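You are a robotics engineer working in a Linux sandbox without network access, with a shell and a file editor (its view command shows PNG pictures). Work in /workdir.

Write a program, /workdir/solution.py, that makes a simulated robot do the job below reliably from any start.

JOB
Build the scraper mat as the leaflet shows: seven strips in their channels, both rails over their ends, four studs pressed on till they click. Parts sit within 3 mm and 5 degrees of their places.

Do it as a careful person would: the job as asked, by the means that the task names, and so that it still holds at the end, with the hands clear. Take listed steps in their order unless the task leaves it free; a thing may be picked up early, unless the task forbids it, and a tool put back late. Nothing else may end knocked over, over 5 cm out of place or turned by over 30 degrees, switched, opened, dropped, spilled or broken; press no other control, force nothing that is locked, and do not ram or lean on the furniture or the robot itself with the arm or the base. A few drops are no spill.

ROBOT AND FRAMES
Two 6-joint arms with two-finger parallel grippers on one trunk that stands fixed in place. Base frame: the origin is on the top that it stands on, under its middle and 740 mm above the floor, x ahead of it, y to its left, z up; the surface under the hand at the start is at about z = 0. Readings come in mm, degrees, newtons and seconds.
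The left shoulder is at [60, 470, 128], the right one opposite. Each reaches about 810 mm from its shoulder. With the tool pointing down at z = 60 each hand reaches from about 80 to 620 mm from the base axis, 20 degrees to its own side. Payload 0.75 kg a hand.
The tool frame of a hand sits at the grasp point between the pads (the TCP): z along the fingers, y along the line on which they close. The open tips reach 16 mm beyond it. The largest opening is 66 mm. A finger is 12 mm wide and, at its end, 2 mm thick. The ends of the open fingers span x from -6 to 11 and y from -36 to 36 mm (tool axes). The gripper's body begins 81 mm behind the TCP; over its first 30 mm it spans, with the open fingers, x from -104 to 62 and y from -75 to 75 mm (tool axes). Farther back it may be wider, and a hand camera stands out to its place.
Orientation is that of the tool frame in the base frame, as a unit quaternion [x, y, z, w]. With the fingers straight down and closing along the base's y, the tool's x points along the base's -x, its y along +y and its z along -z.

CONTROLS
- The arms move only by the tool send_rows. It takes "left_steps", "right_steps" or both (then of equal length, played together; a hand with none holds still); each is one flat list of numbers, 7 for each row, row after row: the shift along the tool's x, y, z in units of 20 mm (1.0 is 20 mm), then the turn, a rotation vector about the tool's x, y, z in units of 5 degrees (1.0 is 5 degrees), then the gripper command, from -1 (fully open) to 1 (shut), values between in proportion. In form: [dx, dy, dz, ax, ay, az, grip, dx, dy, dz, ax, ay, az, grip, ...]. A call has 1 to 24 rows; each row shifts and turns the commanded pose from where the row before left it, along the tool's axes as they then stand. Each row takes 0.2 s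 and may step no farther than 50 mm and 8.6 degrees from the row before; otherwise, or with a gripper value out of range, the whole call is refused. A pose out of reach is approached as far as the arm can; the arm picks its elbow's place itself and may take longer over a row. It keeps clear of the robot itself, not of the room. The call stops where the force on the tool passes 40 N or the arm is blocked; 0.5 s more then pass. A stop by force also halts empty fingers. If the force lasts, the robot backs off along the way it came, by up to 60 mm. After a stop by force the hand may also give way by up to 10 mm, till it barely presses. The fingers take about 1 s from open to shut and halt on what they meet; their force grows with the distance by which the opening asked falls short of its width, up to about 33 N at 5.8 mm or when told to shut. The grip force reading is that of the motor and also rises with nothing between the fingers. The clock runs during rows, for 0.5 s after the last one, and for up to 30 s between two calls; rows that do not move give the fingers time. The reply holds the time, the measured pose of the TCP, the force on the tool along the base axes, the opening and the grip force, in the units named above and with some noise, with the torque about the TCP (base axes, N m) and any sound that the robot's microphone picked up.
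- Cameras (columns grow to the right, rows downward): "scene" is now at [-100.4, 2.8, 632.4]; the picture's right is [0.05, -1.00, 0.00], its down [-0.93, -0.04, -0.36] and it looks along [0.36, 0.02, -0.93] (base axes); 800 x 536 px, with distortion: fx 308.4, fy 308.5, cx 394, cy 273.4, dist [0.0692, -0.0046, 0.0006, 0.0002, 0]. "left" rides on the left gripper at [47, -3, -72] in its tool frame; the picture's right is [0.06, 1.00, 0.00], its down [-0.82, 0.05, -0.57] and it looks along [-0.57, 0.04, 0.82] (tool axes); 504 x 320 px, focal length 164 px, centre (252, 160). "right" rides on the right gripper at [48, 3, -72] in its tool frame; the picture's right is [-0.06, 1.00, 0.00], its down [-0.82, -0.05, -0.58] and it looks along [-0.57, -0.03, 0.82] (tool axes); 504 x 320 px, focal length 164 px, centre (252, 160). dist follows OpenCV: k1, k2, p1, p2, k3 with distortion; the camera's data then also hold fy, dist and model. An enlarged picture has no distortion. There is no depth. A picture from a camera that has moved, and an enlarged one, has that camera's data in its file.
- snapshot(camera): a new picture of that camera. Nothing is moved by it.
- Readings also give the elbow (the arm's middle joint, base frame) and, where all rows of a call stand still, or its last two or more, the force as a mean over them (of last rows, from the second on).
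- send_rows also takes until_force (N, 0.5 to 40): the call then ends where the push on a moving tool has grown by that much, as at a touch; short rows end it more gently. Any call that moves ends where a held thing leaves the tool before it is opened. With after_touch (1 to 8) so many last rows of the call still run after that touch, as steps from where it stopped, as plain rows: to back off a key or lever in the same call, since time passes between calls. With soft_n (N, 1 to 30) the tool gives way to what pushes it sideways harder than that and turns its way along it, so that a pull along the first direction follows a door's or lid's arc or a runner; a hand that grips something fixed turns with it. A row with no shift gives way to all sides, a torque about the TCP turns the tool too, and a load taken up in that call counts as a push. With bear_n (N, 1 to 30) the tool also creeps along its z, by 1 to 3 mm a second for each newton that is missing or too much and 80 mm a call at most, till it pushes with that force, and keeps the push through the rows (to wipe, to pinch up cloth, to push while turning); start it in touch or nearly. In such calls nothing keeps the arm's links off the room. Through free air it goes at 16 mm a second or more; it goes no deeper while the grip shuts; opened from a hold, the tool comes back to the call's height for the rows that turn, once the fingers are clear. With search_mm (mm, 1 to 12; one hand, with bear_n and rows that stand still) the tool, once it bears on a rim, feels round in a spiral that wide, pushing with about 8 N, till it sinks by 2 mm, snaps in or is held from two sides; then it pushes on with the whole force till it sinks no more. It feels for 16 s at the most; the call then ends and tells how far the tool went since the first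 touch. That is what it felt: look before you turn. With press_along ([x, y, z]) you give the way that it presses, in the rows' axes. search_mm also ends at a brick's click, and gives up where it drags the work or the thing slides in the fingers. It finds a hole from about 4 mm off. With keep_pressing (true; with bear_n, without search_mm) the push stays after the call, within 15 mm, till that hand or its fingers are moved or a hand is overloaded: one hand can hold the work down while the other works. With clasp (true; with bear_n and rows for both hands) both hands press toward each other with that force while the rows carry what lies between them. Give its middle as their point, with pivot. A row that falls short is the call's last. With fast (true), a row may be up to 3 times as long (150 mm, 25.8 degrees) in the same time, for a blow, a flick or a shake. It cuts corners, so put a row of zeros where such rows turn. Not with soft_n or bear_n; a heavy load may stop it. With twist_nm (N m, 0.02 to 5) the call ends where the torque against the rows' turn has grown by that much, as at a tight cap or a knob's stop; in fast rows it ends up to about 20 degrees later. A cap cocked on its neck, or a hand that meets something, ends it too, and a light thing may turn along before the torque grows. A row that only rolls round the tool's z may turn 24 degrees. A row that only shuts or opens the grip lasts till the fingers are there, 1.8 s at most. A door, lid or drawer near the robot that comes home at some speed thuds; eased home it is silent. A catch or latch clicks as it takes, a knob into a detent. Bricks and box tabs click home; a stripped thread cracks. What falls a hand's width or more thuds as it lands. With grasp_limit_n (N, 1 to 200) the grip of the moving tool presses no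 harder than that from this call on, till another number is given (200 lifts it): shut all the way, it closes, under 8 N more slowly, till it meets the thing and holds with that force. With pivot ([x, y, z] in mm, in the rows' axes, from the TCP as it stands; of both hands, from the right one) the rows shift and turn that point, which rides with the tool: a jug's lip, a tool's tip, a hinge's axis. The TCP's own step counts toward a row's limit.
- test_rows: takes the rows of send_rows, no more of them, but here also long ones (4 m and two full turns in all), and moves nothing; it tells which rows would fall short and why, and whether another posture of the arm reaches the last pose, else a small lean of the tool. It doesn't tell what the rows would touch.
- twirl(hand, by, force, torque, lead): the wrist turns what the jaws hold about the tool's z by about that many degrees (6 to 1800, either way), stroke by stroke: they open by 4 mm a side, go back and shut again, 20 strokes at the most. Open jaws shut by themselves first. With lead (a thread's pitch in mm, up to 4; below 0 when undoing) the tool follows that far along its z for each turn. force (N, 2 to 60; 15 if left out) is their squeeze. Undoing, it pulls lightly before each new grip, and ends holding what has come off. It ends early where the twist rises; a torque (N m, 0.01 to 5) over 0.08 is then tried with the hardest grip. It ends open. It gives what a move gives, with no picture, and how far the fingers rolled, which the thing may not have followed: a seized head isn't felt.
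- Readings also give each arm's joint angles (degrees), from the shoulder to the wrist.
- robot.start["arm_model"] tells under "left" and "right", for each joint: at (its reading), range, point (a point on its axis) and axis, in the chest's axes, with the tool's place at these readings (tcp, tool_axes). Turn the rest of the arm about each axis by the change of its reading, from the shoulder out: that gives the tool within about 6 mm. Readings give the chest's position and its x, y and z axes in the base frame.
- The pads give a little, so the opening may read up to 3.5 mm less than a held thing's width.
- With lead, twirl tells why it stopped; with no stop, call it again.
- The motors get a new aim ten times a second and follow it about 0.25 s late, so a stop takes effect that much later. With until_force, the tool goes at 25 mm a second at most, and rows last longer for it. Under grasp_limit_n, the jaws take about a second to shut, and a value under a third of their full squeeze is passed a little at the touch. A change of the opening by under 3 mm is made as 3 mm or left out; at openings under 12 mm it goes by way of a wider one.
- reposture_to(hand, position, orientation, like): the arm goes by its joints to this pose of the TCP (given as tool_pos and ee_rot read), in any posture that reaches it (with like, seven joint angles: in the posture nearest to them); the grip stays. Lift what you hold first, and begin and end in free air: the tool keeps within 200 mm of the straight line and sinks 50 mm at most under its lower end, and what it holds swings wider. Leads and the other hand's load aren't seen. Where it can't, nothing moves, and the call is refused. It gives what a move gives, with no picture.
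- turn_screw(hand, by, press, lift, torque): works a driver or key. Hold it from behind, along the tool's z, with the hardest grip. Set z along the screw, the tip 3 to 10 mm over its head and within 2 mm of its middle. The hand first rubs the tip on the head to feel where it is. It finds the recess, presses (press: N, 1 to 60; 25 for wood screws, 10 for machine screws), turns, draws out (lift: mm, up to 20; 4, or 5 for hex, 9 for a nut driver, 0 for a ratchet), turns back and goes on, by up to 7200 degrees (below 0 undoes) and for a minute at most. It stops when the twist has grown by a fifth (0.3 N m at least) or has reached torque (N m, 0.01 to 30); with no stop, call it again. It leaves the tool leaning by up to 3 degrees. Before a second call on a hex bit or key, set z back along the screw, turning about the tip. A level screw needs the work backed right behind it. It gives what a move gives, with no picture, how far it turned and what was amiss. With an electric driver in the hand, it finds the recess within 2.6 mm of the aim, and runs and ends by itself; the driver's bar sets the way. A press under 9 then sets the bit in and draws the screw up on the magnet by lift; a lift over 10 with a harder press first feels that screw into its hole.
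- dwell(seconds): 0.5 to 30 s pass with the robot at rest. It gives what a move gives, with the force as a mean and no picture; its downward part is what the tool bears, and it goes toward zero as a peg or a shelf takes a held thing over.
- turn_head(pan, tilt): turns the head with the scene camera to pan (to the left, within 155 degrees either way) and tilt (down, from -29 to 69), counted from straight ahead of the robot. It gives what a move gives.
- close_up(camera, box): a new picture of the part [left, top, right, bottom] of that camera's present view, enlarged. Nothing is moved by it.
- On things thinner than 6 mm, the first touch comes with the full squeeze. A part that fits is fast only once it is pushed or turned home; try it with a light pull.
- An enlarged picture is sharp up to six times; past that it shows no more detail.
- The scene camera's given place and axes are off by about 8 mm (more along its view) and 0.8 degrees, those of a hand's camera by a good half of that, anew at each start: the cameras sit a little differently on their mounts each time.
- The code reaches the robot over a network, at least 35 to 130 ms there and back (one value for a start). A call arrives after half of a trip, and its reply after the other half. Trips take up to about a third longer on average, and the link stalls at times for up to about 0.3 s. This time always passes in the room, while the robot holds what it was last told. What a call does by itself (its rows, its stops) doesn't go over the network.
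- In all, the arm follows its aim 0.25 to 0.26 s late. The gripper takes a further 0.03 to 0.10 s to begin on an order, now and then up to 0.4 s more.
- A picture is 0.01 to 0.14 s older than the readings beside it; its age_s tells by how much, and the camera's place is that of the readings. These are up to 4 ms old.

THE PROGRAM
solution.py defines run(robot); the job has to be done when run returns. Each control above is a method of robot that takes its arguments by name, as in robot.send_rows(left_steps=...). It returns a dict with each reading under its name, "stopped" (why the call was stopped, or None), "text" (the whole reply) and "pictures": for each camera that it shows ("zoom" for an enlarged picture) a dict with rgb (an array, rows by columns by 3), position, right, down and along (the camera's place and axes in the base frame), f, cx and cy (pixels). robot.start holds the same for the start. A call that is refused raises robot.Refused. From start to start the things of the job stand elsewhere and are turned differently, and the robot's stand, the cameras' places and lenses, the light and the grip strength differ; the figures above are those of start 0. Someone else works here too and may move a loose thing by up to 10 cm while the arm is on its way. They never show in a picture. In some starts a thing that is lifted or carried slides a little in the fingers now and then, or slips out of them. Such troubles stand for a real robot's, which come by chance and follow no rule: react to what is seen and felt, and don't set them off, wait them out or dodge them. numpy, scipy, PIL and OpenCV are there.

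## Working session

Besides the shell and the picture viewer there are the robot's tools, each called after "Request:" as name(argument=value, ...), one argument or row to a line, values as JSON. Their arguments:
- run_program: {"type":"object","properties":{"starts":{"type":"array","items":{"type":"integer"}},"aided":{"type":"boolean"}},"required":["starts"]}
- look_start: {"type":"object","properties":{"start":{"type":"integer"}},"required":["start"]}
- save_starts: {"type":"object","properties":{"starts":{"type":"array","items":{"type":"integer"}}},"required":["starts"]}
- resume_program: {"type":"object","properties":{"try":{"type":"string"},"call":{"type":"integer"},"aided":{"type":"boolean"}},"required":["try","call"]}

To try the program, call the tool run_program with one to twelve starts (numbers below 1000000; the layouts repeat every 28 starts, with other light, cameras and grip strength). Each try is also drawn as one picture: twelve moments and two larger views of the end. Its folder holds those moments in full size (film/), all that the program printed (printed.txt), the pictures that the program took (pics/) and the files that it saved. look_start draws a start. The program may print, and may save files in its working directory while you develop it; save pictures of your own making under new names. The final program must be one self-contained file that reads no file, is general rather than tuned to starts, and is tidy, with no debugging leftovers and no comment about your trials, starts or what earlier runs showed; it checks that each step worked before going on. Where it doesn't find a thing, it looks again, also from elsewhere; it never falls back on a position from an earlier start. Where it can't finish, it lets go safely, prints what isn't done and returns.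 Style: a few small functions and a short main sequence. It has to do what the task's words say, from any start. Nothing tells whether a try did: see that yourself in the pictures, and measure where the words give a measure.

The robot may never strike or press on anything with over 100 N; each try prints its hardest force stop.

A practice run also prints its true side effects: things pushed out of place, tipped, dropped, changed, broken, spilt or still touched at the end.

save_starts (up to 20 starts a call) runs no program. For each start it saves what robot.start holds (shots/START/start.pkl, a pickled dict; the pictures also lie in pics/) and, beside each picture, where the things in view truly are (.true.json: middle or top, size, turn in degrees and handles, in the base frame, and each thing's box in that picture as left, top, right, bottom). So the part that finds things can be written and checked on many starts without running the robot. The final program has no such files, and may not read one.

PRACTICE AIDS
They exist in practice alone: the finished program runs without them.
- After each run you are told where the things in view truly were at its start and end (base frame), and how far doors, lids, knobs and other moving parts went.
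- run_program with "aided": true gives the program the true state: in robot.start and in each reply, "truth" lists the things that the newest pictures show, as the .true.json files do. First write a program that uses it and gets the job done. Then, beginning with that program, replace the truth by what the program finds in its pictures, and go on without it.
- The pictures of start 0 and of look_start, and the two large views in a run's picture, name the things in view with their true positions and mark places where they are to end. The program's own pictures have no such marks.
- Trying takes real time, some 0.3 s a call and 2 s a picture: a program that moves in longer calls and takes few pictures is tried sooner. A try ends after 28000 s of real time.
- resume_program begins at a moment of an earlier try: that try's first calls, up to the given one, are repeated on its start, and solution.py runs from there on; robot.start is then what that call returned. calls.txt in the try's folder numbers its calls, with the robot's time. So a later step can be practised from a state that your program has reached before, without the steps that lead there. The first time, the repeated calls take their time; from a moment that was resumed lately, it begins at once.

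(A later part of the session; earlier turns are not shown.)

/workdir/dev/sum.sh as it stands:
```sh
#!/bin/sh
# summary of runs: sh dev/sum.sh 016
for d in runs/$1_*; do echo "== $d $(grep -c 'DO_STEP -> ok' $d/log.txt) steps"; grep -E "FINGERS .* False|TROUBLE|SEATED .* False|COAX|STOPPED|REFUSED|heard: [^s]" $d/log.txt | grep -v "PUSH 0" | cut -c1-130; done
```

View /tmp/m.png

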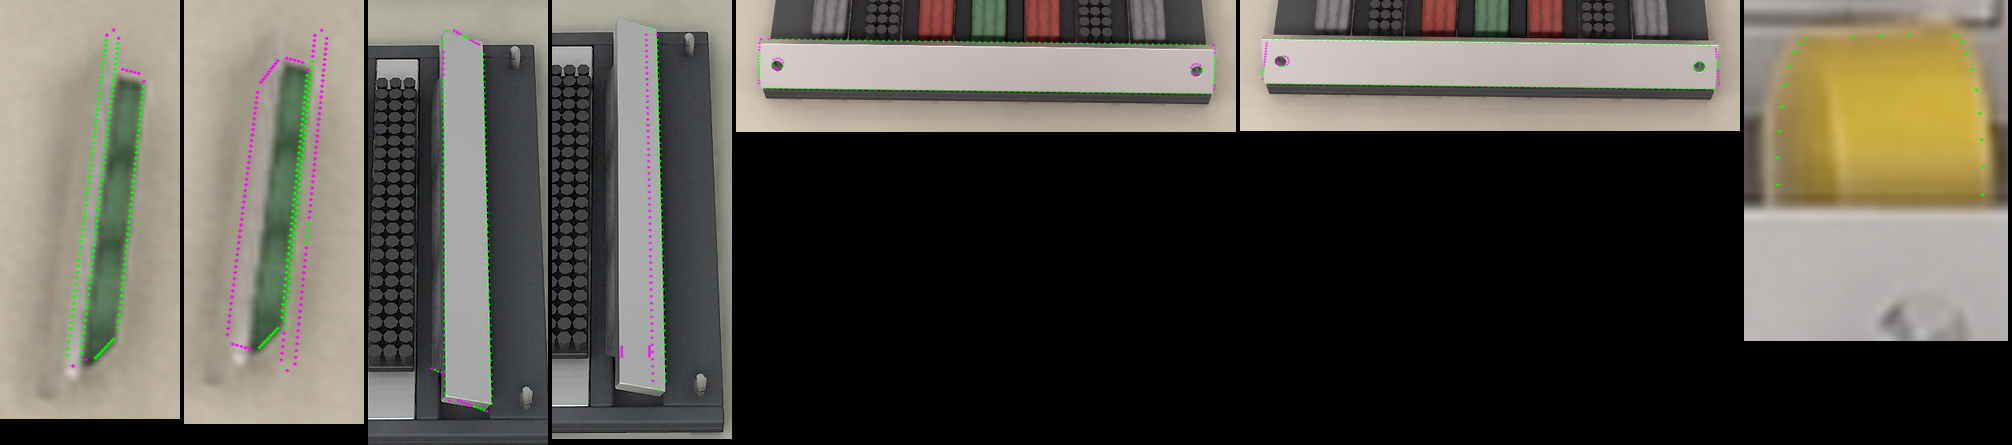

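```bash
cd /workdir; grep -H "FINGERS" runs/01[567]_*/log.txt | grep -v True; grep -h "FINGERS" runs/01[567]_*/log.txt | awk '{$1="";print}' | head -30; sh dev/sum.sh 017 | cut -c1-120 | head -90
```

```text
 FINGERS left True [-3.6 0.1 -0.2 -0.3 -0.2 0.2]
 FINGERS right True [-1.8 -2.2 -2.8 -0.1 -0.3 -0.7]
 FINGERS left True [-6.4 -0.7 1. 0.3 -0.1 0.1]
 FINGERS right True [-9.8 -1. 10.5 0.1 -0.1 -0.3]
 FINGERS left True [-4.6 -0.2 1.1 0.3 -0.1 -0.4]
 FINGERS right True [ 8.9 -2.2 -7.9 0.1 0.1 -0.2]
 FINGERS left True [-1. -1.2 1.7 0. -0.1 0.2]
 FINGERS right True [-2. 3.4 1. -0.3 -0.2 0.1]
 FINGERS left True [-6.5 -1.2 4.9 0.1 0. -0.4]
 FINGERS right True [-6.3 -1.8 -6.1 0.1 -0.5 -0.2]
 FINGERS left True [ 5.6 1.2 -4.3 -0.1 -0.2 0.4]
 FINGERS right True [-3.7 -2.5 -2.4 -0. -0.4 0. ]
 FINGERS left True [-4.8 -1.4 -2.3 -0.1 -0.1 0.6]
 FINGERS right True [ 3.3 -2.8 0.8 0.6 0. -0.1]
 FINGERS left True [ 0.1 -1.1 1.5 -0.2 -0.2 -0. ]
 FINGERS right True [-4.3 4.5 -1.5 -0.3 0.1 -0.8]
 FINGERS left True [-2.6 0.1 1.5 0.2 0.3 -0.2]
 FINGERS right True [ 6.2 -0.9 2.3 -0.2 0. -0.7]
 FINGERS left True [-5.3 2.3 -5.6 0.1 -0.3 -0.2]
 FINGERS right True [ 0. -1.8 -5.4 -0.1 -0.4 0. ]
 FINGERS left True [ 2.7 3.5 -6. -0.2 -0. 0.1]
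 FINGERS right True [-3.8 0.8 4.2 -0.2 0.1 0.2]
 FINGERS left True [ 8.7 -1. -3.6 -0. 0.2 0.2]
 FINGERS right True [ 5.3 -0.4 -4.4 -0.2 -0.2 0.2]
 FINGERS left True [-1.9 -1. -3.1 0.2 -0.1 0.1]
 FINGERS right True [ 0.1 -0.6 0.8 0.4 -0.2 -0.1]
 FINGERS left True [ 2.9 -0.2 -2.5 0.4 -0.3 0.1]
 FINGERS right True [-3.3 4. 8.3 -0.2 0.2 0.3]
 FINGERS left True [0.9 1.6 3.2 0.1 0.1 0. ]
 FINGERS right True [-3.3 1. 7.3 -0.1 0.3 -0.3]
== runs/017_start111 0 steps
[42] STOPPED stopped in row 4 (right hand): the held thing left the tool; the commanded pose is now the measured one
[47] TROUBLE in do_step it isn't to be found
== runs/017_start112 12 steps
[205] TROUBLE in pick the grey is no longer there
[268] SEATED rail False
[270] COAX_RAIL [111.   -0.2  18.9  -2.1  -2.4 -89.4] [ 411.9 -102.8   12. ]
[565] STOPPED stopped in row 2 (right hand): the force on the tool passed its limit at 42 N (the readings are from after
[585] STOPPED stopped in row 2 (right hand): the force on the tool passed its limit at 41 N (the readings are from after
[587] TROUBLE in press the stud doesn't click
[592] TROUBLE in do_step it isn't to be found
== runs/017_start113 8 steps
[283] SEATED rail False
[285] COAX_RAIL [110.5  -0.4  18.9  -2.2  -2.4 -89.4] [ 445.2 -117.1   12. ]
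[351] SEATED rail False
[353] TROUBLE in do_step it isn't to be found
== runs/017_start114 13 steps
[62] TROUBLE in pick the green is no longer there
[334] SEATED rail False
[337] COAX_RAIL [110.2  -0.2  19.   -2.   -2.5 -89.3] [453.2 -52.1  12. ]
[428] STOPPED stopped in row 2 (left hand): the force on the tool passed its limit at 40 N (the readings are from after 
[547] STOPPED stopped in row 3 (right hand): the force on the tool passed its limit at 40 N (the readings are from after
== runs/017_start115 2 steps
[124] SEATED red False
[138] STOPPED stopped in row 1 (left hand): the held thing left the tool; the commanded pose is now the measured one
[145] TROUBLE in pick the red is no longer there
[152] TROUBLE in do_step it isn't to be found
== runs/017_start116 12 steps
[262] STOPPED stopped in row 5 (right hand): the held thing left the tool; the commanded pose is now the measured one
[262] TROUBLE in pick stopped in row 5 (right hand): the held thing left the tool; the commanded pose is now the measure
[370] SEATED rail False
[372] COAX_RAIL [-108.4    0.7   19.3    2.    -1.8   90.2] [231.9 237.   12. ]
[388] TROUBLE in pick the hand's camera doesn't show what it should
[454] STOPPED stopped in row 8 (right hand): the held thing left the tool; the commanded pose is now the measured one
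[454] TEXT heard: thud
[463] TROUBLE in pick the stud is no longer there
[544] STOPPED stopped in row 2 (left hand): the force on the tool passed its limit at 41 N (the readings are from after 
[564] STOPPED stopped in row 2 (left hand): the force on the tool passed its limit at 41 N (the readings are from after 
[566] TROUBLE in press the stud doesn't click
[698] TROUBLE in do_step it isn't to be found
== runs/017_start117 13 steps
[89] STOPPED stopped in row 6 (left hand): the held thing left the tool; the commanded pose is now the measured one
[89] TROUBLE in pick stopped in row 6 (left hand): the held thing left the tool; the commanded pose is now the measured 
[178] SEATED brush False
[235] SEATED brush False
[271] STOPPED stopped in row 1 (left hand): the held thing left the tool; the commanded pose is now the measured one
[361] SEATED rail False
[363] COAX_RAIL [109.8   0.2  15.9   0.2  -2.6 -89.8] [451.1 -34.8  12. ]
[412] SEATED rail False
[414] COAX_RAIL [-109.     0.7   19.7    2.    -1.9   90.3] [232.  240.5  12. ]
== runs/017_start118 10 steps
[176] STOPPED stopped in row 8 (left hand): the held thing left the tool; the commanded pose is now the measured one
[423] TROUBLE in pick the hand's camera doesn't show what it should
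[430] TROUBLE in pick the hand's camera doesn't show what it should
[437] TROUBLE in pick the hand's camera doesn't show what it should
[444] TROUBLE in pick the hand's camera doesn't show what it should
[454] TROUBLE in pick the hand's camera doesn't show what it should
[461] TROUBLE in pick the hand's camera doesn't show what it should
[468] TROUBLE in pick the hand's camera doesn't show what it should
[471] TROUBLE in do_step it doesn't go into its place
== runs/017_start119 13 steps
[299] STOPPED stopped in row 6 (right hand): the held thing left the tool; the commanded pose is now the measured one
[299] TROUBLE in pick stopped in row 6 (right hand): the held thing left the tool; the commanded pose is now the measure
[384] SEATED rail False
[386] COAX_RAIL [-109.3    0.7   20.     2.1   -2.1   90.4] [235.6 243.6  12. ]
== runs/017_start120 9 steps
[209] SEATED brush False
[437] STOPPED stopped in row 2 (left hand): the force on the tool passed its limit at 40 N (the readings are from after 
[459] STOPPED stopped in row 2 (left hand): the force on the tool passed its limit at 42 N (the readings are from after 
[461] TROUBLE in press the stud doesn't click
[470] TROUBLE in pick the stud is no longer there
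[479] TROUBLE in pick the stud is no longer there
[488] TROUBLE in pick the stud is no longer there
[497] TROUBLE in pick the stud is no longer there
[506] TROUBLE in pick the stud is no longer there
[515] TROUBLE in pick the stud is no longer there
[519] TROUBLE in do_step it doesn't go into its place
== runs/017_start121 11 steps
[38] TROUBLE in pick the green is no longer there
[68] SEATED green False
[94] SEATED green False
[124] SEATED green False
[152] SEATED green False
[250] STOPPED stopped in row 1 (left hand): the held thing left the tool; the commanded pose is now the measured one
[454] SEATED rail False
[456] COAX_RAIL [-108.2    0.6   18.7    1.4   -1.9   89.8] [234.8 139.4  12. ]
[548] STOPPED stopped in row 3 (left hand): the force on the tool passed its limit at 40 N (the readings are from after 
[599] STOPPED stopped in row 3 (right hand): the force on the tool passed its limit at 40 N (the readings are from after
[632] TROUBLE in sight the part doesn't show in the fingers
[633] STOPPED stopped in row 1 (right hand): the held thing left the tool; the commanded pose is now the measured one
```

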